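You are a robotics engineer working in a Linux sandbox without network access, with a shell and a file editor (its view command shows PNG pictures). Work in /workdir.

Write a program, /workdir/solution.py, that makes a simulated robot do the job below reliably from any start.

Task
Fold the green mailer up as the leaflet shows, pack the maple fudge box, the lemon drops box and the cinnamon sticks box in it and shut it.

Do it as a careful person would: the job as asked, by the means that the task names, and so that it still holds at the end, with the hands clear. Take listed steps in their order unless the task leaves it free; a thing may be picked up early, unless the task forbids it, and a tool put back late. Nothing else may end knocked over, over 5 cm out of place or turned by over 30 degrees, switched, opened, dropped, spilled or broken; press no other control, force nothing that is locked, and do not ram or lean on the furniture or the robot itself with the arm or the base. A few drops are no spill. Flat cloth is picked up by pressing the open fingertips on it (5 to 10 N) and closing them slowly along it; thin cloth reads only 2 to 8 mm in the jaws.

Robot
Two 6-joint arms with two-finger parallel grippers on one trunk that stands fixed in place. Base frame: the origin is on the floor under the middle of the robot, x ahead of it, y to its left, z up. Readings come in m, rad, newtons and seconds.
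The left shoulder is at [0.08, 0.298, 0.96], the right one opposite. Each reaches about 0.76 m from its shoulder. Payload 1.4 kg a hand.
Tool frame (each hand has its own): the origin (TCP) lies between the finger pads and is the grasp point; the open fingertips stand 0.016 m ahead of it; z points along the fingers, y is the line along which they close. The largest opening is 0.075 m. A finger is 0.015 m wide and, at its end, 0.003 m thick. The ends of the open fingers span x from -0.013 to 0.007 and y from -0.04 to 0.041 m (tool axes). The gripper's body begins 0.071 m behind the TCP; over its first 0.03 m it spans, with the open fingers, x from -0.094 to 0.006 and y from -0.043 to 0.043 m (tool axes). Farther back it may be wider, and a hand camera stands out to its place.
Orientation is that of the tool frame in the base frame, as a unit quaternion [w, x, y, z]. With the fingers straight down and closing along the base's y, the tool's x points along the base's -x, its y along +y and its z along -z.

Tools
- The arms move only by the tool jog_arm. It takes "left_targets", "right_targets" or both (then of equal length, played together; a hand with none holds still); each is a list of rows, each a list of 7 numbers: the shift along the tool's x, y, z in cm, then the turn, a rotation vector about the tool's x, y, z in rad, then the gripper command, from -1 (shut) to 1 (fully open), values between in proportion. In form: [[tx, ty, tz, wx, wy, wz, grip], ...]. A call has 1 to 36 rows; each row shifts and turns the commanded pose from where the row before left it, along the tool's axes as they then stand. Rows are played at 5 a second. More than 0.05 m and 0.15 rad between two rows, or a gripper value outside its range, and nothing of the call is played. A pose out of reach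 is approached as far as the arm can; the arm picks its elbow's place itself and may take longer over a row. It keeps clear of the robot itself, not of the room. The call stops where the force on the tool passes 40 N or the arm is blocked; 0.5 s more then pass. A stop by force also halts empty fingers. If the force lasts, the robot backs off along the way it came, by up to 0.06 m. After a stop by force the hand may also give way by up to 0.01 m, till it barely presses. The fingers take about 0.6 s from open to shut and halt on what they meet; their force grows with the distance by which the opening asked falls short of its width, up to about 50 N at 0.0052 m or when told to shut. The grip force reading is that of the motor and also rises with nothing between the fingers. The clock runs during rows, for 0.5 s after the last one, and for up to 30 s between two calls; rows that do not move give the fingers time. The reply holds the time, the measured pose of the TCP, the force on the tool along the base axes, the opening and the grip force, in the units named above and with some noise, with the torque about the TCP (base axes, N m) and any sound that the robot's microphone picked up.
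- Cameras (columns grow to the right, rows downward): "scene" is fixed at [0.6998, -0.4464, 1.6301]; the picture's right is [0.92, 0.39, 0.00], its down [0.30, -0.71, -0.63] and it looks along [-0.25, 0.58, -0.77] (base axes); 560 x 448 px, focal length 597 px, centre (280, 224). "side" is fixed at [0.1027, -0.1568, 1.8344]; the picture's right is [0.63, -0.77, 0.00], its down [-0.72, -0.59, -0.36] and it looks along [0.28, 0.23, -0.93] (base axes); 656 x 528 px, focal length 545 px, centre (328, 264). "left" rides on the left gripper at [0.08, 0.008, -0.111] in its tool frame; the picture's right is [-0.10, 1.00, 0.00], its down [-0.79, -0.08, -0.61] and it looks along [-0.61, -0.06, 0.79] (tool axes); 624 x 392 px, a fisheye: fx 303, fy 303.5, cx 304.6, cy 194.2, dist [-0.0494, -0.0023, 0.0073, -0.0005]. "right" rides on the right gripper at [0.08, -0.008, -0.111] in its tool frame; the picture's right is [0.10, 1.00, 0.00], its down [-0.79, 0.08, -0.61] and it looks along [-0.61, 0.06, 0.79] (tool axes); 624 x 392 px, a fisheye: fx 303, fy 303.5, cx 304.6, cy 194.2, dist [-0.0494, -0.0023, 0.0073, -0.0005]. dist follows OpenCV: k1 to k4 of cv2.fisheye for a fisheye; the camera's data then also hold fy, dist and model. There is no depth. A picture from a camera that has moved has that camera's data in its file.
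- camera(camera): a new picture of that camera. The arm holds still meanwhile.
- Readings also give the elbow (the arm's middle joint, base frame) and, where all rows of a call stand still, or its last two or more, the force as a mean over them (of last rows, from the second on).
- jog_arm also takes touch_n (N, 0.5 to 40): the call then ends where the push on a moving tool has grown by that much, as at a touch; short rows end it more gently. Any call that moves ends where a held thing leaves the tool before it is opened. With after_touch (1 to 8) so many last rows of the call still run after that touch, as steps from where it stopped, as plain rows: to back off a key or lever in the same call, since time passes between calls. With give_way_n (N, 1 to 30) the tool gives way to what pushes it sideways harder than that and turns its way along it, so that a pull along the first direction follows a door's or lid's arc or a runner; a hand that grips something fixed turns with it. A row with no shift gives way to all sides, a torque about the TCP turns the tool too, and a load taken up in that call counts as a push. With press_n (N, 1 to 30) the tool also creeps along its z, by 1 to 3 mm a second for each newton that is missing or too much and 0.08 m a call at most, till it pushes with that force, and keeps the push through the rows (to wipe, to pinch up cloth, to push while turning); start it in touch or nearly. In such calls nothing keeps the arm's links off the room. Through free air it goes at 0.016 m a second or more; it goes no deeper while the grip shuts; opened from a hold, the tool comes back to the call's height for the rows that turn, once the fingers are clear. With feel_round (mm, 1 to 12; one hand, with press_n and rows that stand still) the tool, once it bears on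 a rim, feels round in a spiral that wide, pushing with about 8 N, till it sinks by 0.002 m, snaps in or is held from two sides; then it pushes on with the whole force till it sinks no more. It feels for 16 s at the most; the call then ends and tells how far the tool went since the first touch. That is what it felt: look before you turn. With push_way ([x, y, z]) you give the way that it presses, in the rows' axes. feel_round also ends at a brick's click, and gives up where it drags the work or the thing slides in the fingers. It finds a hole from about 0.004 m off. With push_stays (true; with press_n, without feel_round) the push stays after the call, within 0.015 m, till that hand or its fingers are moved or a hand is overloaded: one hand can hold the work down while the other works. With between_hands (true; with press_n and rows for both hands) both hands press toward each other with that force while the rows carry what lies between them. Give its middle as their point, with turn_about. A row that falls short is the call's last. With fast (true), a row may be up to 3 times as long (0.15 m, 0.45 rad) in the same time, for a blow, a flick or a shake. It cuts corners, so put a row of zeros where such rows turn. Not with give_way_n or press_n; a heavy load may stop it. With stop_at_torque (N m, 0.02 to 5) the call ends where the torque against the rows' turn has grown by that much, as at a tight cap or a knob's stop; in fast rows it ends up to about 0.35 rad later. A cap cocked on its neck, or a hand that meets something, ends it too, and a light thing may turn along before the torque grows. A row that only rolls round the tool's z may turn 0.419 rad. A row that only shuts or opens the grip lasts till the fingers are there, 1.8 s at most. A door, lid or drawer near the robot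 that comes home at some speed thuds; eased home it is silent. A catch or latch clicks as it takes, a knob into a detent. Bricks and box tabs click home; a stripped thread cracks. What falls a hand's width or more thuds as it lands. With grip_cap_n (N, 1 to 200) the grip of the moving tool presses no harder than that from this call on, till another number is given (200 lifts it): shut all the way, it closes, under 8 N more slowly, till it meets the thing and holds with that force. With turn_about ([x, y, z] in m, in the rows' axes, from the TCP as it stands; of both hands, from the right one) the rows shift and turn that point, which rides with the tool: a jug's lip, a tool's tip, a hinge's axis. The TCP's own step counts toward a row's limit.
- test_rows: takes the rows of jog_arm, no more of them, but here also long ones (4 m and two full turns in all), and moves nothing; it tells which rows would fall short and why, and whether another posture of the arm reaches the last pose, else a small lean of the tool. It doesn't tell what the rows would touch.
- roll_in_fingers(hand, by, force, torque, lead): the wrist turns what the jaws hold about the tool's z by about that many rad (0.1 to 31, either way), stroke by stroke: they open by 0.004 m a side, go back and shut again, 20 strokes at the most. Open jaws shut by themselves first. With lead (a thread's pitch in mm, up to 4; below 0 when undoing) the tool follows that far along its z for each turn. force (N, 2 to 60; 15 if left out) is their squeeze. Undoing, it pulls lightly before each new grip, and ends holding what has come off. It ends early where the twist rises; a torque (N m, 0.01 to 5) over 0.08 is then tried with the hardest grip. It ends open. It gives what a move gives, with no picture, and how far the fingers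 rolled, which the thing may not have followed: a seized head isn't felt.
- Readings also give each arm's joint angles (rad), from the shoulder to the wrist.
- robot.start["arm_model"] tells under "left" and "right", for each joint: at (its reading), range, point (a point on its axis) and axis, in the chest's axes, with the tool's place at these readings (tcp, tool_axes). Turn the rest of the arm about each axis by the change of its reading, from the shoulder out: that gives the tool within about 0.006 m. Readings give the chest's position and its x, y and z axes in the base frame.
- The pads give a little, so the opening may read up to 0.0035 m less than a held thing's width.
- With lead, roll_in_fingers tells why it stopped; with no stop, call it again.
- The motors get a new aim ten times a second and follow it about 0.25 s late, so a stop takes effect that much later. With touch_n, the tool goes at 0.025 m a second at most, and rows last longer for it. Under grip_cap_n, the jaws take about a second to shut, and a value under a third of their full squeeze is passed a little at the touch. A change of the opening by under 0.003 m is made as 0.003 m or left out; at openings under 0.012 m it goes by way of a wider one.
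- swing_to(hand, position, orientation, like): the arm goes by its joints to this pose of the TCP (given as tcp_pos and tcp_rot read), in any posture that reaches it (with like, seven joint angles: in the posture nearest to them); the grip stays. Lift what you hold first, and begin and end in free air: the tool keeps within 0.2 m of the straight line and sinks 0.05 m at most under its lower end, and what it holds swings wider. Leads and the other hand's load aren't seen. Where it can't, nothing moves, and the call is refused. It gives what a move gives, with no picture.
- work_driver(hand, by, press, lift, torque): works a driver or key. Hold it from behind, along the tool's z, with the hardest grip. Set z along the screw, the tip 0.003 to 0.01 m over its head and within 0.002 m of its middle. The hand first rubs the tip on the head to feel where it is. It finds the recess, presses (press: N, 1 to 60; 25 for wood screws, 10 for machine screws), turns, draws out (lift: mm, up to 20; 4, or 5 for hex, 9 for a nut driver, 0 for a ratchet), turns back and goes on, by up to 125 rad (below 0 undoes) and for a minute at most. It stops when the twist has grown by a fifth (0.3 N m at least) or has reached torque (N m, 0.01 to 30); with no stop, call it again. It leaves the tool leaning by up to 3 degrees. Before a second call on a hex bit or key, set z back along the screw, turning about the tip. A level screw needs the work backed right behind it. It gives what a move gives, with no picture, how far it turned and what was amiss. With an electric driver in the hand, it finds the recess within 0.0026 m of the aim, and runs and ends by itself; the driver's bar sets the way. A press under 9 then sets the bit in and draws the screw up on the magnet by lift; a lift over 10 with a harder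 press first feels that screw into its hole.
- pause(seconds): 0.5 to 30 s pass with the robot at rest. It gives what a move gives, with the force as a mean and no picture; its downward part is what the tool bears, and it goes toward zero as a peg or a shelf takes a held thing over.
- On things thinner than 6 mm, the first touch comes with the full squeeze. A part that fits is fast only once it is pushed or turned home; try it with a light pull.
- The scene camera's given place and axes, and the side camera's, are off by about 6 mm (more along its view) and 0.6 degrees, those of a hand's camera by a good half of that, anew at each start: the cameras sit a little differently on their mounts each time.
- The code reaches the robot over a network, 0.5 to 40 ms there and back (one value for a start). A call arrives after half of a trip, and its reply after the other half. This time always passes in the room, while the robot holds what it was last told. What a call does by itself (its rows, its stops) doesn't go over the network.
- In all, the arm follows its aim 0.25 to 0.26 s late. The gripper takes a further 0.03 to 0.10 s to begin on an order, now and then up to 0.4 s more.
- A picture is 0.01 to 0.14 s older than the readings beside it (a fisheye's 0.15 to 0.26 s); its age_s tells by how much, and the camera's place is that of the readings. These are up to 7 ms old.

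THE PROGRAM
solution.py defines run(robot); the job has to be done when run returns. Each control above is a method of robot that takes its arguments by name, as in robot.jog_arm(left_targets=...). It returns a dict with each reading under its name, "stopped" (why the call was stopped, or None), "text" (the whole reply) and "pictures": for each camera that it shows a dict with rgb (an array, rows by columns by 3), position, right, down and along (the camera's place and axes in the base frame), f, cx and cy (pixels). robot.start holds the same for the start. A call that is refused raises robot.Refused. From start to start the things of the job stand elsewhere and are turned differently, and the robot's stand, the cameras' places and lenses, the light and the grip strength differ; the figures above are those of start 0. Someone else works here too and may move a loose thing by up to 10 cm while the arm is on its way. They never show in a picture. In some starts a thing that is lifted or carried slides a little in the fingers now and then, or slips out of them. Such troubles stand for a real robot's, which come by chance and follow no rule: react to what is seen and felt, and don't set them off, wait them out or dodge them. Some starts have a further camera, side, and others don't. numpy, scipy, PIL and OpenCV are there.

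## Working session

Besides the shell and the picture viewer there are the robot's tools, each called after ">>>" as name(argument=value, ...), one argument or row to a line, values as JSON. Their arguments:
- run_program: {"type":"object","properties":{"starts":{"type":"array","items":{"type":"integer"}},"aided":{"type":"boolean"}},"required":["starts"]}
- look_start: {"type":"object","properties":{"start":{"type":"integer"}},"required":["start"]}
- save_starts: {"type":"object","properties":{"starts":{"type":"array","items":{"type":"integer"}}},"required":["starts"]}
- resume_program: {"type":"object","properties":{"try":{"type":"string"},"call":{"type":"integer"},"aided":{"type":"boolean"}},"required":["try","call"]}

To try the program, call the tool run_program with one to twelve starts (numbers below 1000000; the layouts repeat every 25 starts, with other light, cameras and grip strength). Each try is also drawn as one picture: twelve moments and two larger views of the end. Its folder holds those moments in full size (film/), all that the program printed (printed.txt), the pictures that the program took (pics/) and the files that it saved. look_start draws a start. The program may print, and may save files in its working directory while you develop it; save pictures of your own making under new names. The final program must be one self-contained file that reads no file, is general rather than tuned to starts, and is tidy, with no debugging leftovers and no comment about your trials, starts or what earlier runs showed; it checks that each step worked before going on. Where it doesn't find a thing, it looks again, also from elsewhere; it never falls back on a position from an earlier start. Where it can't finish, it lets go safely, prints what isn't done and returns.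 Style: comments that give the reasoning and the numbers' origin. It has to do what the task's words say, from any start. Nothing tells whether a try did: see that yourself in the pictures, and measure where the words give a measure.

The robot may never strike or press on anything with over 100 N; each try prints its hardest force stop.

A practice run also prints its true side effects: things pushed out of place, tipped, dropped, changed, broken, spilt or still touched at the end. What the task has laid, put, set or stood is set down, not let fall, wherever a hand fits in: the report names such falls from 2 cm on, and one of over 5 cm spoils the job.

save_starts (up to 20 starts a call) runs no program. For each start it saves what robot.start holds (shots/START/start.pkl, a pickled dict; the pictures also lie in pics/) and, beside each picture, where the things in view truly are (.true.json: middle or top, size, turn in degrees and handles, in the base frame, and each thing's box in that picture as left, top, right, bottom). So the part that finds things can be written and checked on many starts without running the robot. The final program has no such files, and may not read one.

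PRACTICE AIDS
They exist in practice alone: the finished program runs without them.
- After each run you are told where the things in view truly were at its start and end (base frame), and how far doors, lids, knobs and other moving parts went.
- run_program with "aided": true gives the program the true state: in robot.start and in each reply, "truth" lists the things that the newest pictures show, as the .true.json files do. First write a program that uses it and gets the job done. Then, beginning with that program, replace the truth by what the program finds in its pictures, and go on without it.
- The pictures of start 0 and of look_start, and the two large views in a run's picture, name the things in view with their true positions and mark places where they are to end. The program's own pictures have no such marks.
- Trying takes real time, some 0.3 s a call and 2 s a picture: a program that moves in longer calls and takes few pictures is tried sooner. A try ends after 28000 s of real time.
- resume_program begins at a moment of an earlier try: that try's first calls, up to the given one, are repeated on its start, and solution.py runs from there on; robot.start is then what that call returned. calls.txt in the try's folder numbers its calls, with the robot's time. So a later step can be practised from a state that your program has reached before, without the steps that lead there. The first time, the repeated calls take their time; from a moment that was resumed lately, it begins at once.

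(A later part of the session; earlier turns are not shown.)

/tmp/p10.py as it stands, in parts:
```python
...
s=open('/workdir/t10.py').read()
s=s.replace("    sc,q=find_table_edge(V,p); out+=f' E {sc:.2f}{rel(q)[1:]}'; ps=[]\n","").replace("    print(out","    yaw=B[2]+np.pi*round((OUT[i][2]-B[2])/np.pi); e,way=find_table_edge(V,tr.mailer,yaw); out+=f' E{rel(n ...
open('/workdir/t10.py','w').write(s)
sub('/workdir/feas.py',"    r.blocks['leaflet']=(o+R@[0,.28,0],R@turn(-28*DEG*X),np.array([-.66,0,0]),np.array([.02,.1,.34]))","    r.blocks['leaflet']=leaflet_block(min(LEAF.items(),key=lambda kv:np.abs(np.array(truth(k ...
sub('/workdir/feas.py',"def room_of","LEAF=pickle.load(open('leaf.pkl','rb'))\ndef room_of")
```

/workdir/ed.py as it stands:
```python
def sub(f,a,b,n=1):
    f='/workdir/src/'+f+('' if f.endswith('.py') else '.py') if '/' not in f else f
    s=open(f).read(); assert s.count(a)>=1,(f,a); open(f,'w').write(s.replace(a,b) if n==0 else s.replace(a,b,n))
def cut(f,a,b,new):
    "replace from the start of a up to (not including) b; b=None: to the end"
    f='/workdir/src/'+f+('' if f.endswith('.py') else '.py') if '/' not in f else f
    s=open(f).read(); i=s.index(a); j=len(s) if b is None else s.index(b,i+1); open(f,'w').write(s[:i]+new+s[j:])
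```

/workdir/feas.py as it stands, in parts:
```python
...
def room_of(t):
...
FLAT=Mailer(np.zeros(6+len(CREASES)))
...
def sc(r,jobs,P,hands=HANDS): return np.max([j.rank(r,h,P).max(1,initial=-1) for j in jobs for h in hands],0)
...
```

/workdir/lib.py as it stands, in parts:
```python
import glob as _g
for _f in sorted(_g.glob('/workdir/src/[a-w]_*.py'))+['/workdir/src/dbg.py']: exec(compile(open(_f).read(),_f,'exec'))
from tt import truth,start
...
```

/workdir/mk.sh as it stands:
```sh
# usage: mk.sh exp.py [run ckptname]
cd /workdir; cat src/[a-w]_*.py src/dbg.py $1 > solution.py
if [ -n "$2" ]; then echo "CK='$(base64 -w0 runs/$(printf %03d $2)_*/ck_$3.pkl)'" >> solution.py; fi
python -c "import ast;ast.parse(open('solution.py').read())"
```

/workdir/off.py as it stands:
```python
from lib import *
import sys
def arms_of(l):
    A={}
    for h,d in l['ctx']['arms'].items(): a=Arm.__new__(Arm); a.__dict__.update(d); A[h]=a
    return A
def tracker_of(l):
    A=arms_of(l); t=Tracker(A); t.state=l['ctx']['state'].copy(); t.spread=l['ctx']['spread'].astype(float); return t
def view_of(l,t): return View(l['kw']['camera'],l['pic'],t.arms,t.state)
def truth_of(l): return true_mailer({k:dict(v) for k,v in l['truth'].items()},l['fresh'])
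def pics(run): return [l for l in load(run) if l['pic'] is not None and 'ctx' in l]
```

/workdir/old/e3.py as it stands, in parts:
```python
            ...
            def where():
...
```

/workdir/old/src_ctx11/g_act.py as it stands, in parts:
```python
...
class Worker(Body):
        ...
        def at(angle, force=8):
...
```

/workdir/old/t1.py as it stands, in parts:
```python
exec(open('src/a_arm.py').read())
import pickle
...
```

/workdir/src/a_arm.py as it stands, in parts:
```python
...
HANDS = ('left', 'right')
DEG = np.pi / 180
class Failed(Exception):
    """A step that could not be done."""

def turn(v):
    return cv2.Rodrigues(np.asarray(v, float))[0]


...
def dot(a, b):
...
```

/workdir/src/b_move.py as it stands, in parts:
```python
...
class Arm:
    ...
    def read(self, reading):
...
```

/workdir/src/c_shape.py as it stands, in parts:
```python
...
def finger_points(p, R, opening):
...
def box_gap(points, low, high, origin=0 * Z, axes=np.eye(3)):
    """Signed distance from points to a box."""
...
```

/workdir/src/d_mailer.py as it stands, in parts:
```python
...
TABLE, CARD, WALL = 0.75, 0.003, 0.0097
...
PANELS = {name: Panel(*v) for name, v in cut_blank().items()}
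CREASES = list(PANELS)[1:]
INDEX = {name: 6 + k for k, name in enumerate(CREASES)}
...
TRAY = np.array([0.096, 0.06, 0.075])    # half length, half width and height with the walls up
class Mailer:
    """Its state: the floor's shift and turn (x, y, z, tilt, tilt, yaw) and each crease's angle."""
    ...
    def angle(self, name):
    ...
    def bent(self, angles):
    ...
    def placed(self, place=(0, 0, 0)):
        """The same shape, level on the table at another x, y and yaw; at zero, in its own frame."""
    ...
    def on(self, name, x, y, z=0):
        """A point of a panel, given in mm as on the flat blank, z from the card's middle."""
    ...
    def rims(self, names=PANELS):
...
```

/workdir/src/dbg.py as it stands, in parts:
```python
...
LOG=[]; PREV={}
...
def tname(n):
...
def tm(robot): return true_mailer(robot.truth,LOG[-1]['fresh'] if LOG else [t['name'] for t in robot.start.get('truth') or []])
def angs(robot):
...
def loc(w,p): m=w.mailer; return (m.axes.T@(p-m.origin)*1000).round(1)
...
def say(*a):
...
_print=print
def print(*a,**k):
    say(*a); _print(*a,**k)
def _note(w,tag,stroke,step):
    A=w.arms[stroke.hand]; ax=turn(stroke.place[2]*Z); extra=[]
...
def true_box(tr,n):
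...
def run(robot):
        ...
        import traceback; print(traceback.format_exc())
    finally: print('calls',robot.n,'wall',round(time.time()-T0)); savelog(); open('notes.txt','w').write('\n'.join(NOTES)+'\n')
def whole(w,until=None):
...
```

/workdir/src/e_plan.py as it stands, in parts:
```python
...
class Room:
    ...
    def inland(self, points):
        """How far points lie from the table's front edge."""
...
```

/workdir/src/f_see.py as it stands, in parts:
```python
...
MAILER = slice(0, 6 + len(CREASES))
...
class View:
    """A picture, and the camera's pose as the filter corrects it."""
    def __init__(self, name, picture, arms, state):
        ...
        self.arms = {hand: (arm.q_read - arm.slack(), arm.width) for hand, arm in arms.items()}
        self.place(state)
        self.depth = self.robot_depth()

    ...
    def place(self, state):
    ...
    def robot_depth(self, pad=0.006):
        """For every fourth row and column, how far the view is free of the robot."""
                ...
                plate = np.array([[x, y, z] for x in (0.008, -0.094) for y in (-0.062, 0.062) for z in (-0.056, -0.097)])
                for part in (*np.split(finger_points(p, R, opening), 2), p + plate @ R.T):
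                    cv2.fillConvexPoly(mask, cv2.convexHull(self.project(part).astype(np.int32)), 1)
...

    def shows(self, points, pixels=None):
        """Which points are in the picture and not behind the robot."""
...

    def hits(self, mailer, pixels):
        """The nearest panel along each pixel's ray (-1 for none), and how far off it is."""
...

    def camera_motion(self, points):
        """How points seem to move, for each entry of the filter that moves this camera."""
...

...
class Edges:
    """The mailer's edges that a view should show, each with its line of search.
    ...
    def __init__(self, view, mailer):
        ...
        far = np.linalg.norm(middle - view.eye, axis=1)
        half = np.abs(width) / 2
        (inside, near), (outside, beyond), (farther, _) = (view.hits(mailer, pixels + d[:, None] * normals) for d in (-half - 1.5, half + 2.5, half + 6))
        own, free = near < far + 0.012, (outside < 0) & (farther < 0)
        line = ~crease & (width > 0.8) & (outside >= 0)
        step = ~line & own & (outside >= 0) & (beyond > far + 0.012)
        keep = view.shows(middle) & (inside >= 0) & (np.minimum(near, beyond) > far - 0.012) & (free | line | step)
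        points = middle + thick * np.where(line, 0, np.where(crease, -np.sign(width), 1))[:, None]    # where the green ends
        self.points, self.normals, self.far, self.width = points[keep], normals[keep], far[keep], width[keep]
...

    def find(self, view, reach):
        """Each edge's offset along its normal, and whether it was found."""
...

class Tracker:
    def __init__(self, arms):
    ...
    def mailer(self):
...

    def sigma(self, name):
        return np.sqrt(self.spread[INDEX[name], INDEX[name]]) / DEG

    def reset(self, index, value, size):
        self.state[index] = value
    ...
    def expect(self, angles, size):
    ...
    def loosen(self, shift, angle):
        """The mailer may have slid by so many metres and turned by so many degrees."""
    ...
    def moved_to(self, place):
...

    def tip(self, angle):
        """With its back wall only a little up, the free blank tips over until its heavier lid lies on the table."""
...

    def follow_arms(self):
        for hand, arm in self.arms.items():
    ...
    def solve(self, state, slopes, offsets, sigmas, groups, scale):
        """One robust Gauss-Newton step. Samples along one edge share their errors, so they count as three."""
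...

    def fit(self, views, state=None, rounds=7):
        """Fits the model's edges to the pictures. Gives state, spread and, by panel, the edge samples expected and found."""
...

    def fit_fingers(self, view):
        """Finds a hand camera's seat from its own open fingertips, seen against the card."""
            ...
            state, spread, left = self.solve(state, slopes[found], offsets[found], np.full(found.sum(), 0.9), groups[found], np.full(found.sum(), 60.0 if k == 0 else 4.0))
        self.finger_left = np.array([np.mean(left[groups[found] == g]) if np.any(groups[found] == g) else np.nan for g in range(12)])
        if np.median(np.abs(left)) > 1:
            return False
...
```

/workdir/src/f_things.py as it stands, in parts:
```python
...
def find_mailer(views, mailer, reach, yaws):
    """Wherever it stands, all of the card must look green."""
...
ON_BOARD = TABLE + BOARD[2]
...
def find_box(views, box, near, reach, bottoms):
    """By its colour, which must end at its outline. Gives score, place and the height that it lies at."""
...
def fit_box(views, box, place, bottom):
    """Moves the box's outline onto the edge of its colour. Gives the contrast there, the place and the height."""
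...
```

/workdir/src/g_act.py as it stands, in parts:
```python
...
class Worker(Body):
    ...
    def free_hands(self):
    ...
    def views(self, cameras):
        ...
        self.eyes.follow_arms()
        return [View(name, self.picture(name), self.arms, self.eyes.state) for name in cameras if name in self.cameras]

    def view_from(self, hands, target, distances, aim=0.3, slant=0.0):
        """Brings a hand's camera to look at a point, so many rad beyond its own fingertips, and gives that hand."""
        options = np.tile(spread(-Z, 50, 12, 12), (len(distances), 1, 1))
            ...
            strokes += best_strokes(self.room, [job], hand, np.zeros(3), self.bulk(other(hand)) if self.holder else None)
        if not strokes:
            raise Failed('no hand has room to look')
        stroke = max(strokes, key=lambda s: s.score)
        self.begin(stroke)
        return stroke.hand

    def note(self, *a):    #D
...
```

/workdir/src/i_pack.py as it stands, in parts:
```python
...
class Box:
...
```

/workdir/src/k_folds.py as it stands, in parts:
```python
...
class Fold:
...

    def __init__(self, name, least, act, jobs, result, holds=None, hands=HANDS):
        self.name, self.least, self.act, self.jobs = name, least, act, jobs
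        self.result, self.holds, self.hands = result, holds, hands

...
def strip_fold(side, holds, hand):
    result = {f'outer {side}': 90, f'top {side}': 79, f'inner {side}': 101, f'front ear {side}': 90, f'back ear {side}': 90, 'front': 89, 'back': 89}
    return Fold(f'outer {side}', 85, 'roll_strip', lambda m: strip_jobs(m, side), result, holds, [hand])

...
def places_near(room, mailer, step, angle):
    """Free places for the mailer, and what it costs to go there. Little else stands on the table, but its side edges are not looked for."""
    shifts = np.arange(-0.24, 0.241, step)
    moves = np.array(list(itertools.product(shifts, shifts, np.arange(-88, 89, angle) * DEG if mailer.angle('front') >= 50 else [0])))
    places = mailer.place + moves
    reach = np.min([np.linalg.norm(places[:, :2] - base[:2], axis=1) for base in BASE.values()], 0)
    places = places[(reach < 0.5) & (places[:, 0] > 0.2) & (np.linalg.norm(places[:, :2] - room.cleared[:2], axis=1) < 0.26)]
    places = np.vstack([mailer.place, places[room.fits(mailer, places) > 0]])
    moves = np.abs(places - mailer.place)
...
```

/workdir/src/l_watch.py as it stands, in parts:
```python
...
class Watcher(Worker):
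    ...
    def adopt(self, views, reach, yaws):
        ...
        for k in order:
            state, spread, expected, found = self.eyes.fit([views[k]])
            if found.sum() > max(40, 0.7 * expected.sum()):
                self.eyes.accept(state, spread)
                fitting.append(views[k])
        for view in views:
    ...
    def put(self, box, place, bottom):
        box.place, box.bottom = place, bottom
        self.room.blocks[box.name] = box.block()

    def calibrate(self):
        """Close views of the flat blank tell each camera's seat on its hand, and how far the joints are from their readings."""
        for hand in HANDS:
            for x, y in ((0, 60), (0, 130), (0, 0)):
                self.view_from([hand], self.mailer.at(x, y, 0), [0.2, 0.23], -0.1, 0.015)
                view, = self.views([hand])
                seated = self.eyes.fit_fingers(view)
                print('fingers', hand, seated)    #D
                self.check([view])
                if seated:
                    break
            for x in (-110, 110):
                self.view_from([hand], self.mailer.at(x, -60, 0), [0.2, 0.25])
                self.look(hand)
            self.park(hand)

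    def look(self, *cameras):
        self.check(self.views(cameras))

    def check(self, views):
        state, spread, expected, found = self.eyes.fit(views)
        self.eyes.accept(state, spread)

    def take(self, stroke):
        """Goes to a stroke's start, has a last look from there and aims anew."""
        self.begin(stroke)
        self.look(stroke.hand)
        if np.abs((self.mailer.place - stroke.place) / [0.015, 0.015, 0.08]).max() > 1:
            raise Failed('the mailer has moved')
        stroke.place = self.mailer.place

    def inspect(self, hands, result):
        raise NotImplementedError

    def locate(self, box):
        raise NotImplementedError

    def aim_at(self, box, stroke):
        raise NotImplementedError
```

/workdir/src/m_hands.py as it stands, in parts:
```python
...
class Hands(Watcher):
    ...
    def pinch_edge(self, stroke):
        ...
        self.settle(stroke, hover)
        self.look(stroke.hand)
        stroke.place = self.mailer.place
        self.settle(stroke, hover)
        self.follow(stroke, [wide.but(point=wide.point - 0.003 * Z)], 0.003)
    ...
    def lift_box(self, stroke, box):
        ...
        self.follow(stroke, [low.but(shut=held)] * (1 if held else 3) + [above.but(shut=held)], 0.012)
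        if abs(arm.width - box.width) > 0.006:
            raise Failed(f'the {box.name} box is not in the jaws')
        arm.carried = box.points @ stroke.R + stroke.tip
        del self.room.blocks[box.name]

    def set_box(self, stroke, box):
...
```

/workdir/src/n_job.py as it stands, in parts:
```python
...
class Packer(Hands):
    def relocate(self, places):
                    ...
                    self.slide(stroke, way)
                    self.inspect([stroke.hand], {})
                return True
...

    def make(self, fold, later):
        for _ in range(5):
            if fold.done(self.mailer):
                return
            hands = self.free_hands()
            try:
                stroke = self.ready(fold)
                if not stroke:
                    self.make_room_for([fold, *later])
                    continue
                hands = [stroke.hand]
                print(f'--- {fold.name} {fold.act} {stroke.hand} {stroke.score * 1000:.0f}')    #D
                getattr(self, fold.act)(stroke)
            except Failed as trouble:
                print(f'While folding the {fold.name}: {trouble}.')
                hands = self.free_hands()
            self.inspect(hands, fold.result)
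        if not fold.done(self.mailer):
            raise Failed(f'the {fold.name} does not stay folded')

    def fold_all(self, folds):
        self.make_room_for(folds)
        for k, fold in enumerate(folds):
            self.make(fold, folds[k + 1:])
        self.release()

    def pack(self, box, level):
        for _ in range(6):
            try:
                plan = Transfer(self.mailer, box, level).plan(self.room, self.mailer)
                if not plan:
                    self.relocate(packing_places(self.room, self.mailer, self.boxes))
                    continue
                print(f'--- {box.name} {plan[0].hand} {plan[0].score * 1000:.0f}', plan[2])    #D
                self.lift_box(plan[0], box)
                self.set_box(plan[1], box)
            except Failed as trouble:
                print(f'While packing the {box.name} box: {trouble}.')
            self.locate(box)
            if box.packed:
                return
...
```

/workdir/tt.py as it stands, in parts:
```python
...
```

View /workdir/v/s.png

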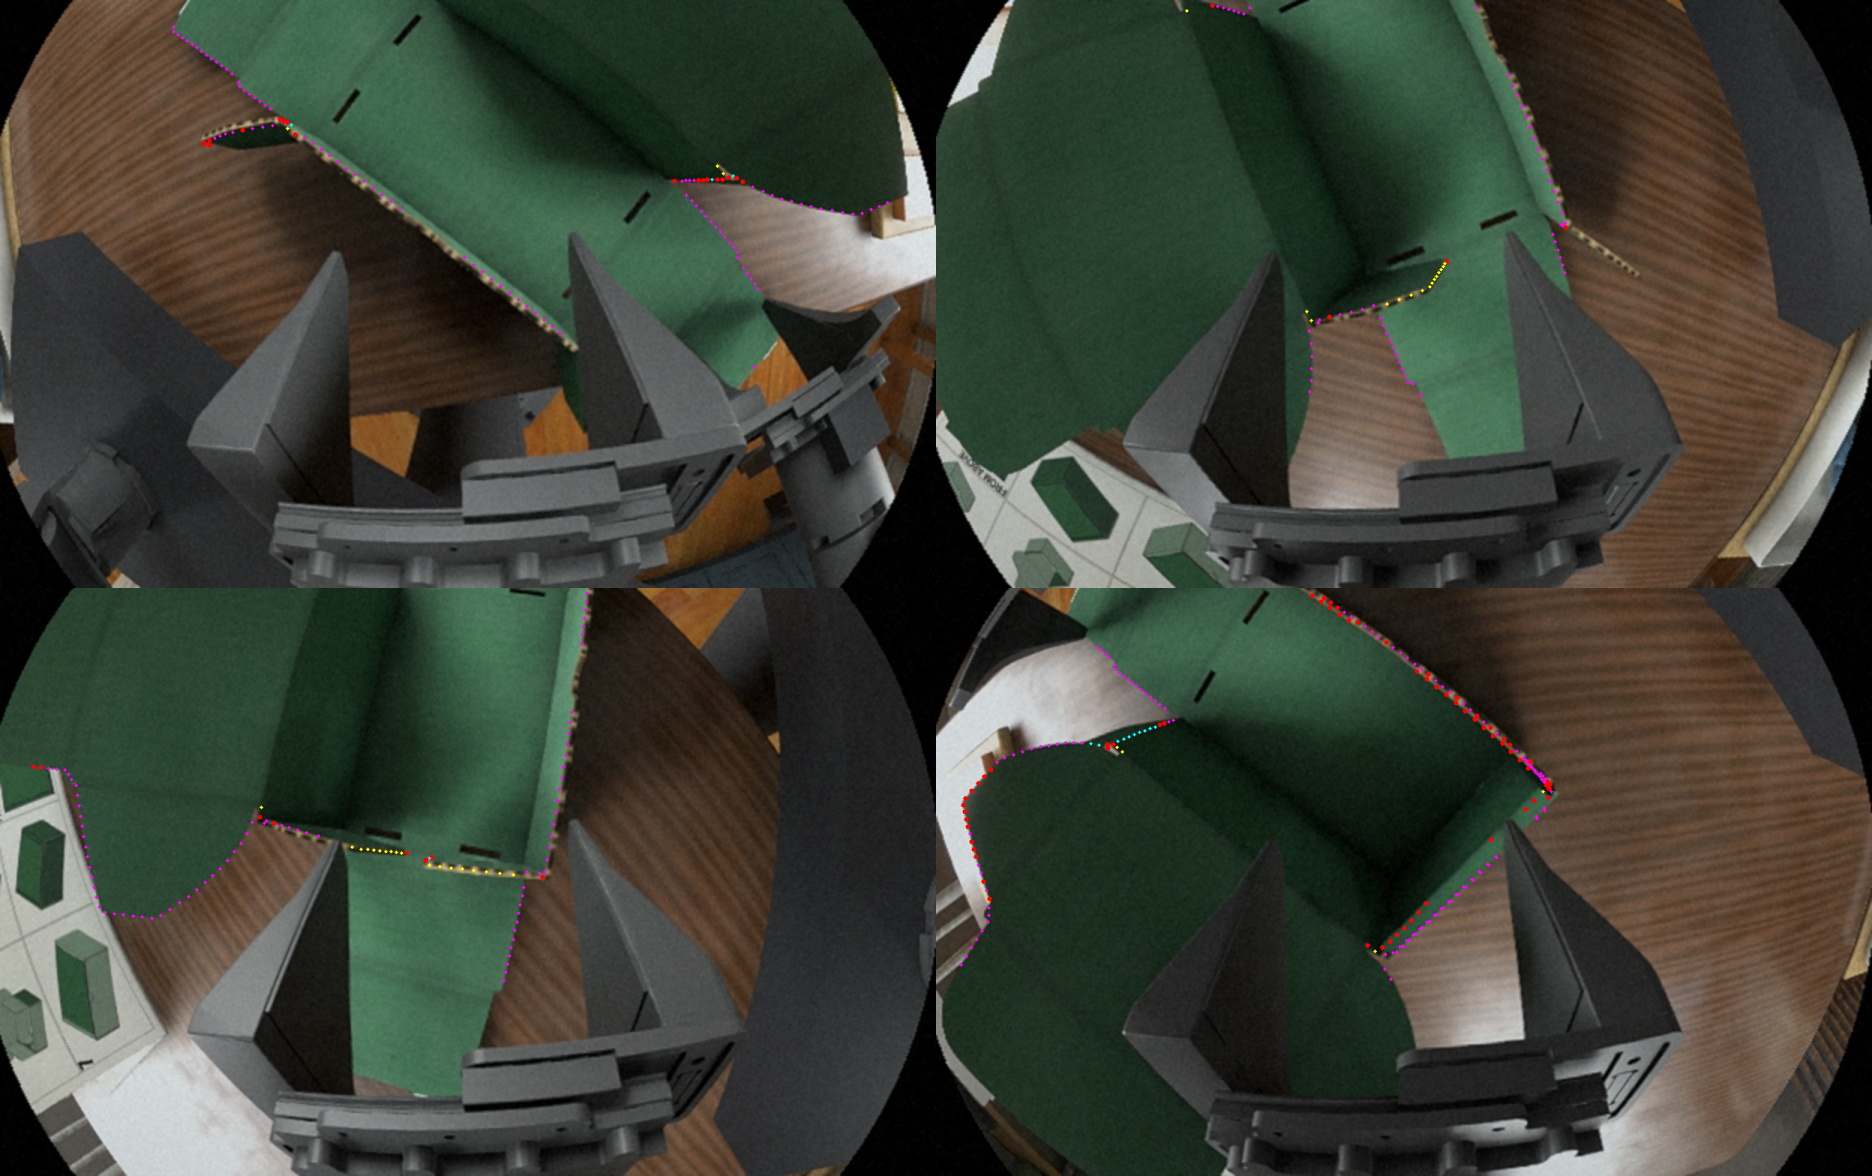

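```bash
cd /workdir && python - <<'E'
from ed import *
f='src/f_see.py'
cut(f,"    def hits(self, mailer, pixels):","    def camera_motion",'''    def distance(self, mailer, pixels):
        """How far each pixel's ray goes until it meets the card; infinite if it never does."""
        rays = self.rays(pixels)
        far = np.full(rays.shape[:-1], np.inf)
        for name, panel in PANELS.items():
            R, t = mailer.frames[name]
            walls = np.vstack([panel.normals, Z, -Z]) @ R.T
            rate = walls @ rays.T + 1e-12
            ends = (np.r_[panel.limits + 1e-4, CARD / 2, CARD / 2] - walls @ (self.eye - t))[:, None] / rate
            enter, leave = np.where(rate < 0, ends, 0).max(0), np.where(rate > 0, ends, np.inf).min(0)
            far = np.where((0 < enter) & (enter < leave), np.minimum(far, enter), far)
        return far

''')
cut(f,"        half = np.abs(width) / 2","        points = middle + thick",'''        half = np.abs(width) / 2
        front, inside, outside, farther = (view.distance(mailer, pixels + d[:, None] * normals) - far for d in (0 * half, -half - 1.5, half + 2.5, half + 6))
        free = np.isinf(outside) & np.isinf(farther)
        line = ~crease & (width > 0.8) & np.isfinite(outside)
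        step = ~line & (inside < 0.012) & (outside > 0.012) & np.isfinite(outside)
        keep = view.shows(middle) & (front > -0.004) & np.isfinite(inside) & (np.minimum(inside, outside) > -0.012) & (free | line | step)
''')
cut(f,"    def tip(self, angle):","    def follow_arms",'''    def rest(self, held):
        """With its back wall only a little up, the free blank tips over until its heavier lid lies on the table."""
        back = INDEX['back']
        tipped = not held and 3 < self.mailer.angle('back') < 40
        self.loosen(0.01 * abs(np.hypot(*self.state[3:5]) - tipped * self.state[back]), 0)
        for k, share, size in zip((2, 3, 4), tipped * np.r_[PANELS['back'].crease[1], -self.mailer.axes[:2, 0]], (0.0003, 0.001, 0.001)):
            self.reset(k, share * self.state[back], size * (1 + 6 * tipped))
            self.spread[k] += share * self.spread[back]
            self.spread[:, k] += share * self.spread[:, back]

    def flatten(self, point):
        """Fingertips press on the blank, and on the inner wall that may lie there."""
        name = 'inner ' + 'LR'[int(point[0] > 0)]
        self.pressed = {name: min(self.mailer.angle(name), 10)} if abs(point[0]) > 0.17 else {}    # what such a crease springs back to
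        self.expect(dict.fromkeys(self.pressed, 0), 1)
        self.rest(True)

    def unflatten(self):
        self.expect(self.pressed, 4)
        self.rest(False)

    def stir(self, names):
        """Work on some creases may have shifted the mailer, and moved the others within their friction."""
        self.loosen(0.003, 1)
        near = [PANELS[name].parent for name in names] + [name for name in CREASES if PANELS[name].parent in names]
        for name in CREASES:
            self.spread[INDEX[name], INDEX[name]] += (DEG * (0.5 if name.startswith('top') else 4 if name in near else 1)) ** 2

    def fork(self):
        twin = copy.copy(self)
        twin.state, twin.spread = self.state.copy(), self.spread.copy()
        return twin

''')
cut(f,"    def fit(self, views, state=None","    def fit_fingers",'''    def fit(self, views, rounds=7):
        """Fits the model's edges to the pictures."""
        state, spread = self.state, self.spread
        for k in range(rounds):
            parts = []
            for n, view in enumerate(views):
                view.place(state)
                e = Edges(view, Mailer(state[MAILER]))
                pixel = view.data['f'] / e.far / 1000    # pixels to a millimetre
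                doubt = np.sqrt(np.maximum(dot(e.slopes @ (spread + self.spread / 4 ** k), e.slopes), 0))
                reach = np.clip(2.5 * doubt + 2 + pixel, 3, 40)
                sigmas = np.hypot(0.4, 0.45 * pixel) * (1 + 0.4 * e.kind)
                parts.append((e.slopes, *e.find(view, reach), sigmas, e.edge + 200 * n, reach, e.panel, e.kind))
            slopes, offsets, found, sigmas, groups, reach, panel, kind = map(np.concatenate, zip(*parts))
            good = found.copy()
            if found.any():
                state, spread, left = self.solve(state, slopes[found], offsets[found], sigmas[found], groups[found], reach[found])
                good[found] = np.abs(left) < 2.5 * sigmas[found]
        surprise = (state - self.state) @ np.linalg.solve(self.spread, state - self.state)
        return Fit(state, spread, panel, kind, good, surprise)

    def accept(self, state, spread):
        self.state, self.spread = state, (spread + spread.T) / 2
        self.follow_arms()

''')
sub(f,"class Tracker:",'''class Fit:
    """The outcome of a fit. Nine in ten of the outline's samples are found when it is right, and fewer of those against other card."""

    def __init__(self, state, spread, panel, kind, found, surprise):
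        self.state, self.spread, self.panel, self.found = state, spread, panel, found
        self.votes = np.where(found, 1, np.where(kind == 0, -1.5, -0.6))
        self.score = self.votes.sum() - surprise / 2
        self.matches = found.sum() >= 20 and self.score > 0.25 * len(found)

    def support(self, crease):
        """The votes of the edges that hang on a crease."""
        return self.votes[np.isin(np.array(list(PANELS))[self.panel], SUBTREE[crease])]

    def sure_of(self, crease):
        votes = self.support(crease)
        return votes.sum() > max(10, 0.4 * len(votes)) and self.spread[INDEX[crease], INDEX[crease]] < (2.5 * DEG) ** 2


class Tracker:''')
sub(f,'''    def sigma(self, name):
        return np.sqrt(self.spread[INDEX[name], INDEX[name]]) / DEG

''','')
cut(f,"        self.finger_left","        if np.median(np.abs(left)) > 1","")
f='src/l_watch.py'
sub(f,'''            state, spread, expected, found = self.eyes.fit([views[k]])
            if found.sum() > max(40, 0.7 * expected.sum()):
                self.eyes.accept(state, spread)
''','''            fit = self.eyes.fit([views[k]])
            if fit.matches and fit.found.sum() > 40:
                self.eyes.accept(fit.state, fit.spread)
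''')
cut(f,"    def calibrate(self):",None,'''    def calibrate(self):
        """Close views of the flat blank tell each camera's seat on its hand, and how far the joints are from their readings."""
        for hand in HANDS:
            seated = False
            for x, y, spare in ((0, 60, False), (0, 130, True), (0, 0, True), (-110, -60, False), (110, -60, False)):
                if not (seated and spare) and self.view_from([hand], self.mailer.at(x, y, 0), [0.2, 0.23], *(() if x else (-0.1, 0.015))):
                    views = self.views([hand])
                    seated = seated or self.eyes.fit_fingers(views[0])
                    if not self.check(views):
                        self.inspect([hand], {})
            print('fingers', hand, seated)    #D
            self.park(hand)

    def check(self, views):
        """Corrects the arms and the mailer by pictures, if they show it about where it should be."""
        self.eyes.loosen(0.0007, 0.2)
        fit = self.eyes.fit(views)
        if fit.matches:
            self.eyes.accept(fit.state, fit.spread)
        return fit.matches

    def aim(self, stroke):
        """Has a look from where the hand is, and aims its stroke anew."""
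        views = self.views([stroke.hand])
        seen = self.check(views) or self.check(views + self.views(FIXED))
        if not seen or np.abs((self.mailer.place - stroke.place) / [0.015, 0.015, 0.08]).max() > 1:
            raise Moved('the mailer is not where it was')
        stroke.place = self.mailer.place

    def take(self, stroke):
        self.begin(stroke)
        self.aim(stroke)

    def judge(self, views, result):
        """The best fit among the shapes between the last known one and that which a stroke should have left."""
        before, fits = {name: self.mailer.angle(name) for name in result}, []
        span = max([abs(result[name] - before[name]) for name in result], default=0)
        for share in np.linspace(1, 0, 1 + int(np.ceil(span / 22))):
            guess = self.eyes.fork()
            for name in result:
                size = 0.5 if name.startswith('top') else np.clip(abs(result[name] - before[name]) / 2, 4, 10)
                guess.expect({name: before[name] + share * (result[name] - before[name])}, size)
            guess.rest(self.holder)
            fits.append(guess.fit(views))
            fits[-1].score += 5 * (share == 1)    # most strokes do what they should
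            if fits[0].matches and all(map(fits[0].sure_of, list(result)[:1])):
                break
        return max(fits, key=lambda fit: fit.score)

    def inspect(self, hands, result):
        """Sees how the mailer stands after a stroke: first from where the hand is, then from better places."""
        self.eyes.stir(result)
        main, fixed, best = list(result)[:1], [], None
        for k, aim in enumerate((None, 0.2, 0.45, 0.05)):
            if aim is not None:
                shape = self.mailer.bent(result)
                target = np.mean([shape.on(name, *1000 * PANELS[name].middle) for name in (*main, *main, 'floor')], 0)
                hands = [self.view_from(self.free_hands() if k > 1 else hands, target, [0.25, 0.3], aim, 0.01, result) or hands[0]]
            fixed = fixed if best and best.matches else self.views(FIXED)
            views = fixed + self.views(hands[:1])
            best = self.judge(views, result)
            if not best.matches:
                best = max(best, self.find_again(views, result), key=lambda fit: fit.score)
            if best.matches and (k > 1 or all(map(best.sure_of, main))):
                return self.eyes.accept(best.state, best.spread)
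        raise Failed('the mailer is not to be recognised')

    def find_again(self, views, result):
        """Searches as far round the mailer's last place as someone may have moved it."""
        known, fits = self.eyes, []
        for shape in (known.mailer, known.mailer.bent(result))[:1 + bool(result)]:
            for view in views:
                view.place(known.state)
            self.eyes = known.fork()
            self.eyes.moved_to(find_mailer(views, shape, 0.15, shape.yaw + np.arange(-48, 49, 6) * DEG)[1])
            fits.append(self.judge(views, result))
            self.eyes = known
        return max(fits, key=lambda fit: fit.score)

    def locate(self, box):
        raise NotImplementedError

    def aim_at(self, box, stroke):
        raise NotImplementedError
''')
sub('src/a_arm.py','''def turn(v):''','''class Moved(Failed):
    """A thing is not where it was, so the step was not begun."""


def turn(v):''')
f='src/g_act.py'
sub(f,"def view_from(self, hands, target, distances, aim=0.3, slant=0.0):","def view_from(self, hands, target, distances, aim=0.3, slant=0.0):")
sub(f,'''so many rad beyond its own fingertips, and gives that hand."""''','''so many rad beyond its own fingertips. Gives that hand, if any has room."""''')
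sub(f,'''        if not strokes:
            raise Failed('no hand has room to look')
        stroke = max(strokes, key=lambda s: s.score)
        self.begin(stroke)
        return stroke.hand
''','''        if strokes:
            stroke = max(strokes, key=lambda s: s.score)
            self.begin(stroke)
            return stroke.hand
''')
sub('src/m_hands.py','''        self.look(stroke.hand)
        stroke.place = self.mailer.place
''','''        self.aim(stroke)
''')
E
cat > t2.py <<'E'
from off import *
# offline judge on logged inspections
for run in sys.argv[1:]:
  P=[l for l in pics(run) if l['ctx']['info'] and 'result' in l['ctx']['info']]; G=[]
  for l in P:
    if l['kw']['camera']=='scene': G.append([])
    G[-1].append(l)
  for g in G:
    info=g[0]['ctx']['info']; res=info['result']; M=truth_of(g[-1]); out=[]
    for pick in ((0,-2),(0,-1)):
        ls=[g[k] for k in pick]; t=tracker_of(ls[-1]); t.state[MAILER]=info['before'][MAILER]
        for n in CREASES: t.expect({n:t.mailer.angle(n)},1)
        t.stir(res); w=Watcher.__new__(Watcher); w.eyes=t; w.holder=ls[-1]['ctx']['held']
        V=[View(l['kw']['camera'],l['pic'],arms_of(l),t.state) for l in ls]; t0=time.time(); f=w.judge(V,res)
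        if not f.matches: f=w.find_again(V,res); out.append('LOST')
        m=Mailer(f.state[MAILER]); main=list(res)[:1]
        out.append(f"{f.found.sum()}/{len(f.found)} {'ok' if f.matches else 'NO'} {'sure' if all(map(f.sure_of,main)) else '??'} {((m.place-M.place)*[1e3,1e3,1/DEG]).round()} "+' '.join(f"{n}:{M.angle(n):.0f}>{m.angle(n):.0f}" for n in CREASES if abs(M.angle(n)-m.angle(n))>3)+f' {time.time()-t0:.1f}s')
    print(g[-1]['n'],[f'{n} {M.angle(n):.0f}' for n in main],' | '.join(out))
E
OMP_NUM_THREADS=1 python t2.py 58; cat t6b.out
```

```text
64 ['front 4'] 405/419 ok sure [-2 -1 -1]  0.8s | 347/350 ok sure [-2 -1 -1]  0.7s
102 ['front 69'] 394/416 ok sure [-2 -1 -1]  0.2s | 389/407 ok sure [-2 -1 -1]  0.2s
121 [] 419/432 ok sure [-2 -1 -1]  0.2s | 415/418 ok sure [-2 -1 -1]  0.2s
143 ['inner L 22'] 287/290 ok sure [-3 -1 -1]  0.1s | 343/355 ok ?? [-3 -1 -1]  0.3s
170 ['inner R 21'] 272/276 ok sure [-2 -1 -1]  0.1s | 325/339 ok sure [-2 -1 -1]  0.2s
191 ['back 9'] 316/329 ok sure [-1 0 -1]  0.2s | 342/347 ok sure [-1 0 -1]  0.2s
215 ['back 21'] 303/315 ok sure [-1 -1 -1]  0.1s | 332/347 ok sure [-1 -1 -1]  0.1s
272 ['back 58'] 193/223 ok ?? [-1 0 0] inner L:5>-0 0.6s | 243/271 ok sure [-2 0 0] inner L:5>-0 0.2s
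330 ['back 89'] 285/305 ok sure [-2 0 0] inner L:12>16 top R:-4>0 inner R:5>-0 0.2s | 272/296 ok sure [-3 0 -1] lid:-30>-26 inner L:12>16 top R:-4>0 inner R:5>0 0.2s
372 ['front 95'] 243/288 ok sure [-2 0 -1] front ear L:-39>-34 0.2s | 237/267 ok sure [-2 1 -1]  0.2s
415 ['back ear L 85'] LOST | 46/310 NO ?? [30 9 -14] back:74>89 back ear L:85>79 outer R:-3>0 3.5s | 204/235 ok sure [-2 2 -1]  0.1s
452 ['front ear L 84'] 232/271 ok sure [-2 1 -1]  0.1s | 242/271 ok sure [-2 1 -1]  0.1s
471 ['back 91'] 249/259 ok sure [-2 0 -1]  0.1s | 310/330 ok sure [-2 1 -1]  0.1s
488 ['front 92'] 272/301 ok sure [-2 0 -1]  0.1s | 216/237 ok sure [-2 0 -1]  0.1s
547 ['outer L 90'] 244/297 ok sure [-2 1 0] top L:80>63 0.9s | 200/266 ok ?? [-2 1 -1]  0.9s
570 [] 219/269 ok sure [-1 0 -1]  0.1s | 214/282 ok sure [-1 0 -1]  0.1s
613 ['back ear R 73'] 166/190 ok sure [-1 0 0]  0.1s | 196/236 ok ?? [-2 1 -1]  0.9s
621 ['back ear R 73'] 225/270 ok ?? [-2 0 -1] back ear R:73>87 0.2s | 244/294 ok ?? [-2 0 -1]  0.3s
626 ['back ear R 73'] 210/266 ok ?? [-2 0 -1] back ear R:73>87 0.3s | 242/293 ok ?? [-2 0 -1]  0.3s
631 ['back ear R 73'] 220/270 ok ?? [-2 0 -1] back ear R:73>87 0.3s | 245/299 ok ?? [-2 0 -1]  0.3s
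2 (0.24,0.21,-25) | F FAIL l2 0s | A n1 l12 (0.29,0.16,2)k6Ln1 l12 (0.31,0.16,2)Ln1 l9 FAIL ?l8l11 (0.33,0.14,-102)Ln3 l-0l-3l10l10 (0.33,0.26,-70)L l12 43s | B (0.31,0.22,-78)L r2r3r7 3s | C (0.27,0.14,-78)Lr4r6l5 28s | D (0.31,0.14,-86)L r9l6r4l9 25s
19 (0.28,0.17,-41) | F FAIL l2 0s | A n1 l12l12 (0.31,0.14,-70)k15Rn1 l9 (0.33,0.14,-94)RL r10l9l8l-0l-3l11l10l9 38s | B (0.35,0.12,-94)L r2r4r11 3s | C (0.27,0.08,-94)Lr4r6l4 23s | D (0.31,0.12,-94)L r11l4r6l9 21s
16 (0.32,0.30,-65) | F  l2 0s | A (0.34,0.26,-97)R l12l12l9r10l9l10l-2l-3l11l10l11 8s | B (0.34,0.22,-81)L r2r4r10 3s | C (0.34,0.26,-81)Ll3*l2l4 22s | D (0.32,0.20,-89)L r11l6r6l9 23s
17 (0.34,0.25,-68) | F  l2 0s | A (0.36,0.21,-92)L l12l12l9r10l9l10l-0l-3l10l10l10 8s | B (0.36,0.19,-84)L r2r4r12 4s | C (0.36,0.23,-62)Ll2*l2*l1 18s | D (0.32,0.17,-94)L r11l6r6l9 27s
21 (0.31,0.28,-40) | F  l2 0s | A (0.35,0.22,-88)R l12l12l9r-1l9l11l-0l-3l11l10l11 8s | B (0.37,0.20,-88)L r2r4r12 3s | C (0.37,0.24,-66)Ll5*l2l4 20s | D (0.31,0.22,-90)L r11l6r6l9 22s
```

```bash
cd /workdir && python - <<'E'
from ed import *
f='src/l_watch.py'
cut(f,"    def inspect(self, hands, result):","    def find_again",'''    def inspect(self, hand, result):
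        """Sees how the mailer stands after a stroke: first from where the hand is, then from better places."""
        self.eyes.stir(result)
        known, main, best = self.eyes, list(result)[:1], None
        for k, aim in enumerate((None, 0.2, 0.45, 0.05)):
            if best:
                self.eyes = known.fork()    # the arm goes round the likeliest shape
                self.eyes.state[MAILER] = best.state[MAILER] if best.matches else self.mailer.bent(result).state
                target = np.mean([self.mailer.on(name, *1000 * PANELS[name].middle) for name in (*main, *main, 'floor')], 0)
                try:
                    hand = self.view_from(self.free_hands(), target, [0.25, 0.3], aim, 0.01) or hand
                finally:
                    self.eyes = known
            if not (best and best.matches):
                fixed = self.views(FIXED)
            views = fixed + self.views([hand])
            best = self.judge(views, result)
            if not best.matches:
                best = max(best, self.find_again(views, result), key=lambda fit: fit.score)
            self.judged(k, best, main)    #D
            if best.matches and (k > 1 or all(map(best.sure_of, main))):
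                return self.eyes.accept(best.state, best.spread)
        raise Failed('the mailer is not to be recognised')

''')
sub(f,"self.inspect([hand], {})","self.inspect(hand, {})")
cut(f,"    def locate(self, box):",None,'''    def locate(self, box):
        """Looks for a box where it should be, then as far round as it may have been moved, then all over the table."""
        for reach in (0.03, 0.15, 0.5):
            if reach > 0.2:
                views = self.look_round(LOOK_ROUND[0])
            else:
                hand = self.view_from(HANDS, np.r_[box.place[:2], box.bottom], [0.25 + reach / 2, 0.3 + reach / 2], 0.2, 0.02)
                views = self.views([hand, *FIXED])
            on_stack = TABLE + CARD + BOX_HEIGHT * sum(b.packed for b in self.boxes if b is not box)
            score, place, bottom = find_box(views, box, box.place, reach, [box.bottom] if reach < 0.1 else [TABLE, ON_BOARD, on_stack])
            print('   locate', box.name, reach, round(score, 2))    #D
            if score > 0.5:
                break
        else:
            raise Failed(f'the {box.name} box is not to be seen')
        middle, (origin, axes, low, high) = np.r_[place[:2], TABLE + 0.001], self.room.blocks['board']
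        box.packed = box_gap(middle, -TRAY * [0.6, 0.6, 0], TRAY * [0.6, 0.6, 1], self.mailer.origin, self.mailer.axes) < 0
        self.put(box, place, on_stack if box.packed else ON_BOARD if box_gap(middle, low, high, origin, axes) < 0 else TABLE)

    def aim_at(self, box, stroke):
        """Has a look from above a box, and aims the stroke anew."""
        views = self.views([stroke.hand])
        score, place, _ = find_box(views, box, box.place, 0.04, [box.bottom])
        _, place, _ = fit_box(views, box, place, box.bottom)
        place[2] += np.pi * round((stroke.place[2] - place[2]) / np.pi)
        self.aimed(box, score, place)    #D
        if score < 0.5 or np.abs((place - stroke.place) / [0.02, 0.02, 0.2]).max() > 1:
            raise Moved('it is not where it was')
        box.place = stroke.place = place
''')
sub(f,'''        self.room.blocks[box.name] = box.block()
''','''        self.room.blocks[box.name] = box.block()
        if box.packed:
            del self.room.blocks[box.name]
''')
f='src/f_see.py'
sub(f,'''        self.place(state)
        self.depth = self.robot_depth()''','''        self.carried = arms[name].carried if name in HANDS else None
        self.place(state)
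        self.depth = self.robot_depth()''')
sub(f,'''                for part in (*np.split(finger_points(p, R, opening), 2), p + plate @ R.T):''','''                for part in (*np.split(finger_points(p, R, opening), 2), *(p + a @ R.T for a in (plate, self.carried) if a is not None)):''')
f='src/m_hands.py'
sub(f,'''        self.begin(stroke)
        self.settle(stroke, above[0])
''','''        self.begin(stroke)
        if low.mailer:
            self.aim(stroke)
        self.settle(stroke, above[0])
        self.holds(arm, box)
''')
sub(f,'''        if abs(arm.width - box.width) > 0.006:
            raise Failed(f'the {box.name} box is not in the jaws')
        arm.carried = box.points @ stroke.R + stroke.tip
        del self.room.blocks[box.name]
''','''        self.holds(arm, box)
        arm.carried = box.points @ stroke.R + stroke.tip
        del self.room.blocks[box.name]

    def holds(self, arm, box):
        if abs(arm.width - box.width) > 0.006:
            raise Failed('it is not in the jaws')

    def unload(self, stroke, box):
        """After trouble, a box that is still in the jaws goes back to where this stroke took it."""
        arm = self.arms[stroke.hand]
        if arm.carried is not None and abs(arm.width - box.width) < 0.006:
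            stroke.shift = np.zeros(3)
            self.set_box(stroke, box)
        elif arm.carried is not None:
            p, R = arm.pose()
            box.place, arm.carried = np.r_[p[:2], box.place[2]], None
''')
f='src/n_job.py'
sub(f,"self.inspect([stroke.hand], {})","self.inspect(stroke.hand, {})")
cut(f,"    def make(self, fold, later):",None,'''    def make(self, fold, later):
        for _ in range(6):
            if fold.done(self.mailer):
                return
            stroke, result = None, {}
            try:
                stroke = self.ready(fold)
                if not stroke:
                    self.make_room_for([fold, *later])
                    continue
                print(f'--- {fold.name} {fold.act} {stroke.hand} {stroke.score * 1000:.0f}')    #D
                result = fold.result
                getattr(self, fold.act)(stroke)
            except Failed as trouble:
                print(f'While folding the {fold.name}: {trouble}.')
                result = {} if isinstance(trouble, Moved) else result
            self.inspect(stroke.hand if stroke else self.free_hands()[0], result)
            if fold.locks and fold.done(self.mailer):
                self.eyes.expect(fold.result, 1)
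        if not fold.done(self.mailer):
            raise Failed(f'the {fold.name} does not stay folded')

    def fold_all(self, folds):
        self.make_room_for(folds)
        for k, fold in enumerate(folds):
            self.make(fold, folds[k + 1:])
        self.release()

    def pack(self, box, level):
        for _ in range(7):
            plan = Transfer(self.mailer, box, level).plan(self.room, self.mailer)
            if not plan:
                if not self.relocate(packing_places(self.room, self.mailer, self.boxes)):
                    break
                continue
            fetch, put, _ = plan
            print(f'--- {box.name} {plan[0].hand} {plan[0].score * 1000:.0f}', plan[2])    #D
            try:
                self.lift_box(fetch, box)
                self.set_box(put, box)
            except Failed as trouble:
                print(f'While packing the {box.name} box: {trouble}.')
                self.unload(fetch, box)
                self.inspect(fetch.hand, {})
            self.locate(box)
            if box.packed:
                return
        raise Failed(f'the {box.name} box is not in the mailer')

    def pack_all(self):
        self.relocate(packing_places(self.room, self.mailer, self.boxes))
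        for level, box in enumerate(self.boxes):
            self.pack(box, level)
''')
f='src/k_folds.py'
sub(f,"def __init__(self, name, least, act, jobs, result, holds=None, hands=HANDS):","def __init__(self, name, least, act, jobs, result, holds=None, hands=HANDS, locks=False):")
sub(f,"self.result, self.holds, self.hands = result, holds, hands","self.result, self.holds, self.hands, self.locks = result, holds, hands, locks")
sub(f,"lambda m: strip_jobs(m, side), result, holds, [hand])","lambda m: strip_jobs(m, side), result, holds, [hand], locks=True)")
f='src/g_act.py'
sub(f,"for name in cameras if name in self.cameras]","for name in cameras if name in self.cameras]")
E
cat > x_run.py <<'E'
def verr(w,st):
    t=tm(w.robot); m=Mailer(st[MAILER]); fr=LOG[-1]['fresh']; ab=lambda n:n.replace('front ear ','fe').replace('back ear ','be').replace(' ','')
    return str(((m.place-t.place)*[1e3,1e3,1/DEG]).round())+' '+' '.join(f"{ab(n)}:{t.angle(n):.0f}>{m.angle(n):.0f}" for n in CREASES if abs(t.angle(n)-m.angle(n))>4 and tname(n) in fr and n[:3]!='top')
def judged(w,k,f,main):
    if w.robot.truth: say(f"   {w.robot.n} see{k} {f.found.sum()}/{len(f.found)}{'' if f.matches else ' NO'}{'' if all(map(f.sure_of,main)) else ' ??'}",[f'{n} {f.state[INDEX[n]]/DEG:.0f}' for n in main],verr(w,f.state),'|',angs(w.robot))
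    else: say(f"   {w.robot.n} see{k} {f.found.sum()}/{len(f.found)}{'' if f.matches else ' NO'}{'' if all(map(f.sure_of,main)) else ' ??'}",[f'{n} {f.state[INDEX[n]]/DEG:.0f}' for n in main])
def aimed(w,box,score,p):
    if not w.robot.truth: return
    b=true_box(w.robot.truth,box.name); say('     aim',round(score,2),((p-b.place)[:2]*1000).round(1),round(((p[2]-b.place[2])/DEG+90)%180-90,1))
Watcher.judged,Watcher.aimed=judged,aimed
_check,_inspect,_locate=Watcher.check,Watcher.inspect,Watcher.locate
def check(w,views):
    h=views[0].name; rel=lambda:loc(w,w.arms[h].pose()[0]); b=rel(); ok=_check(w,views); say('   look',w.robot.n,h,len(views),'' if ok else 'NO MATCH',(rel()-b).round(0),verr(w,w.eyes.state) if w.robot.truth else ''); return ok
def inspect(w,hand,result):
    w.info=dict(before=w.eyes.state.copy(),result=result); _inspect(w,hand,result); w.info=None
def locate(w,box):
    w.info=dict(box=box.name); _locate(w,box); w.info=None
    if w.robot.truth: b=true_box(w.robot.truth,box.name); say('    ',w.robot.n,box.name,box.packed,'true',loc(w,np.r_[b.place[:2],b.bottom]),round((b.place[2]-w.mailer.yaw)/DEG),'tilt',w.robot.truth[box.name+' box']['tilt'],'err',((box.place-b.place)[:2]*1000).round())
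Watcher.check,Watcher.inspect,Watcher.locate=check,inspect,locate
def main(w): whole(w)
E
python - <<'E'
import re
s=open('/workdir/src/dbg.py').read()
s=s.replace("""def print(*a,**k):
    say(*a); _print(*a,**k)""","""def print(*a,**k):
    say(*a)
    if str(a[0]).startswith(('While','FAILED','Trace','calls','Not','The')): _print(*a,**k)""")
s=s.replace("print('calls',robot.n,'wall',round(time.time()-T0))","print('calls',robot.n,'wall',round(time.time()-T0),'cpu',round(time.process_time()))")
open('/workdir/src/dbg.py','w').write(s)
E
sh mk.sh x_run.py; python lint.py | head -20
cat > t1.py <<'E'
from feas import *
for i in (2,19):
    t=truth(i); r=room_of(t); m=FLAT.placed(r.cleared); P,c=places_near(r,m,.02,8); J=FRONT[0].jobs(m.placed())
    print(i,len(P),r.fits(m,m.place[None]),[top_rank(r,J,h,P)[0] for h in HANDS],[p.round(3) for p in list(folding_places(r,m,FRONT))[:3]],m.place)
E
python t1.py
```

```text
unknown self attrs {'__dict__'}
unused globals ['Panel', 'VERBOSE', 'cmp', 'run', 'snap', 'sync']
unused methods ['__getattr__', 'ang', 'fold_all', 'frame', 'pack_all']
unused attrs []
```

```bash
cd /workdir && echo "print=_print" >> lib.py && python t1.py
```

```text
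2 13 [-0.00603] [np.float64(-1.0), np.float64(-1.0)] [] [0.242 0.212 -0.4363]
19 25 [-0.006804] [np.float64(-1.0), np.float64(-1.0)] [] [0.283 0.173 -0.7156]
```

```bash
cd /workdir && cat > t1.py <<'E'
from feas import *
for i in (2,19):
    t=truth(i); r=room_of(t); m=FLAT.placed(r.cleared); J=FRONT[0].jobs(m.placed()); print(i,m.place, 'edge',r.inland(m.rims(['floor'])).min().round(3),r.inland(m.rims(['front'])).min().round(3),{k:box_gap(m.rims(),b[2],b[3],b[0],b[1]).min().round(3) for k,b in r.blocks.items() if k in('board','leaflet')})
    for j in J[::3]:
        for h in HANDS[:1]: reach(j,r,h,m.place,1)
    G=np.array([m.place+[x,y,a*DEG] for x in np.arange(-.2,.21,.02) for y in np.arange(-.2,.21,.02) for a in range(-30,31,6)]); F=r.fits(m,G); G=G[F>-.004]; S=sc(r,J,G); G=G[S>-1]; d=G-m.place
    print([(*(x[:2]*1000).round().tolist(),round(x[2]/DEG)) for x in d[np.argsort(np.abs(d[:,2])*3+np.hypot(*d[:,:2].T))[:12]]])
E
python t1.py
```

```text
2 [0.242 0.212 -0.4363] edge 0.096 0.03 {'board': np.float64(0.037), 'leaflet': np.float64(0.002)}
left z [0 0.04 -1] x [-1 0 0] [-23 -38 -30 -39 -45 -32] q [-0.07 0.46 2.62 0.39 -0.7 -0.48]
left z [-0.14 0.04 -0.99] x [-0.99 -0.01 0.14] [42 25 49 46 27 58] q [-0.73 0.64 1.92 0.72 0 0.29]
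[(60.0, -20.0, 24), (60.0, -40.0, 24), (80.0, -40.0, 24), (40.0, -0.0, 30), (40.0, 20.0, 30), (40.0, -20.0, 30), (40.0, -40.0, 30), (60.0, -0.0, 30), (60.0, -20.0, 30), (60.0, -40.0, 30), (40.0, -60.0, 30), (80.0, -20.0, 30)]
19 [0.283 0.173 -0.7156] edge 0.12 0.049 {'board': np.float64(0.03), 'leaflet': np.float64(0.001)}
left z [0 0.04 -1] x [-1 0 0] [-23 -32 -18 -10 -2 -4] q [-0.92 0.26 2.52 0.37 0.04 0.21]
left z [-0.14 0.04 -0.99] x [-0.99 -0.01 0.14] [54 40 66 46 27 48] q [-0.42 0.98 1.52 1.07 -0.66 -0.5]
[(-0.0, -20.0, -18), (20.0, -20.0, 18), (20.0, -20.0, 24), (20.0, -0.0, 30), (20.0, -20.0, 30), (20.0, -40.0, 30), (40.0, -20.0, 30)]
```

```bash
cd /workdir && python - <<'E'
from ed import *
f='src/k_folds.py'
sub(f,"""    shifts = np.arange(-0.24, 0.241, step)
    moves = np.array(list(itertools.product(shifts, shifts, np.arange(-88, 89, angle) * DEG if mailer.angle('front') >= 50 else [0])))
""","""    step, yaws = (step, np.arange(-88, 89, angle) * DEG) if mailer.angle('front') >= 50 else (step / 3, [0])
    shifts = np.arange(-0.24, 0.241, step)
    moves = np.array(list(itertools.product(shifts, shifts, yaws)))
""")
sub(f,"places[room.fits(mailer, places) > 0]])","places[room.fits(mailer, places) > min(0, room.fits(mailer, mailer.place[None])[0])]])")
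E
sh mk.sh x_run.py
```

```text
(no output)
```

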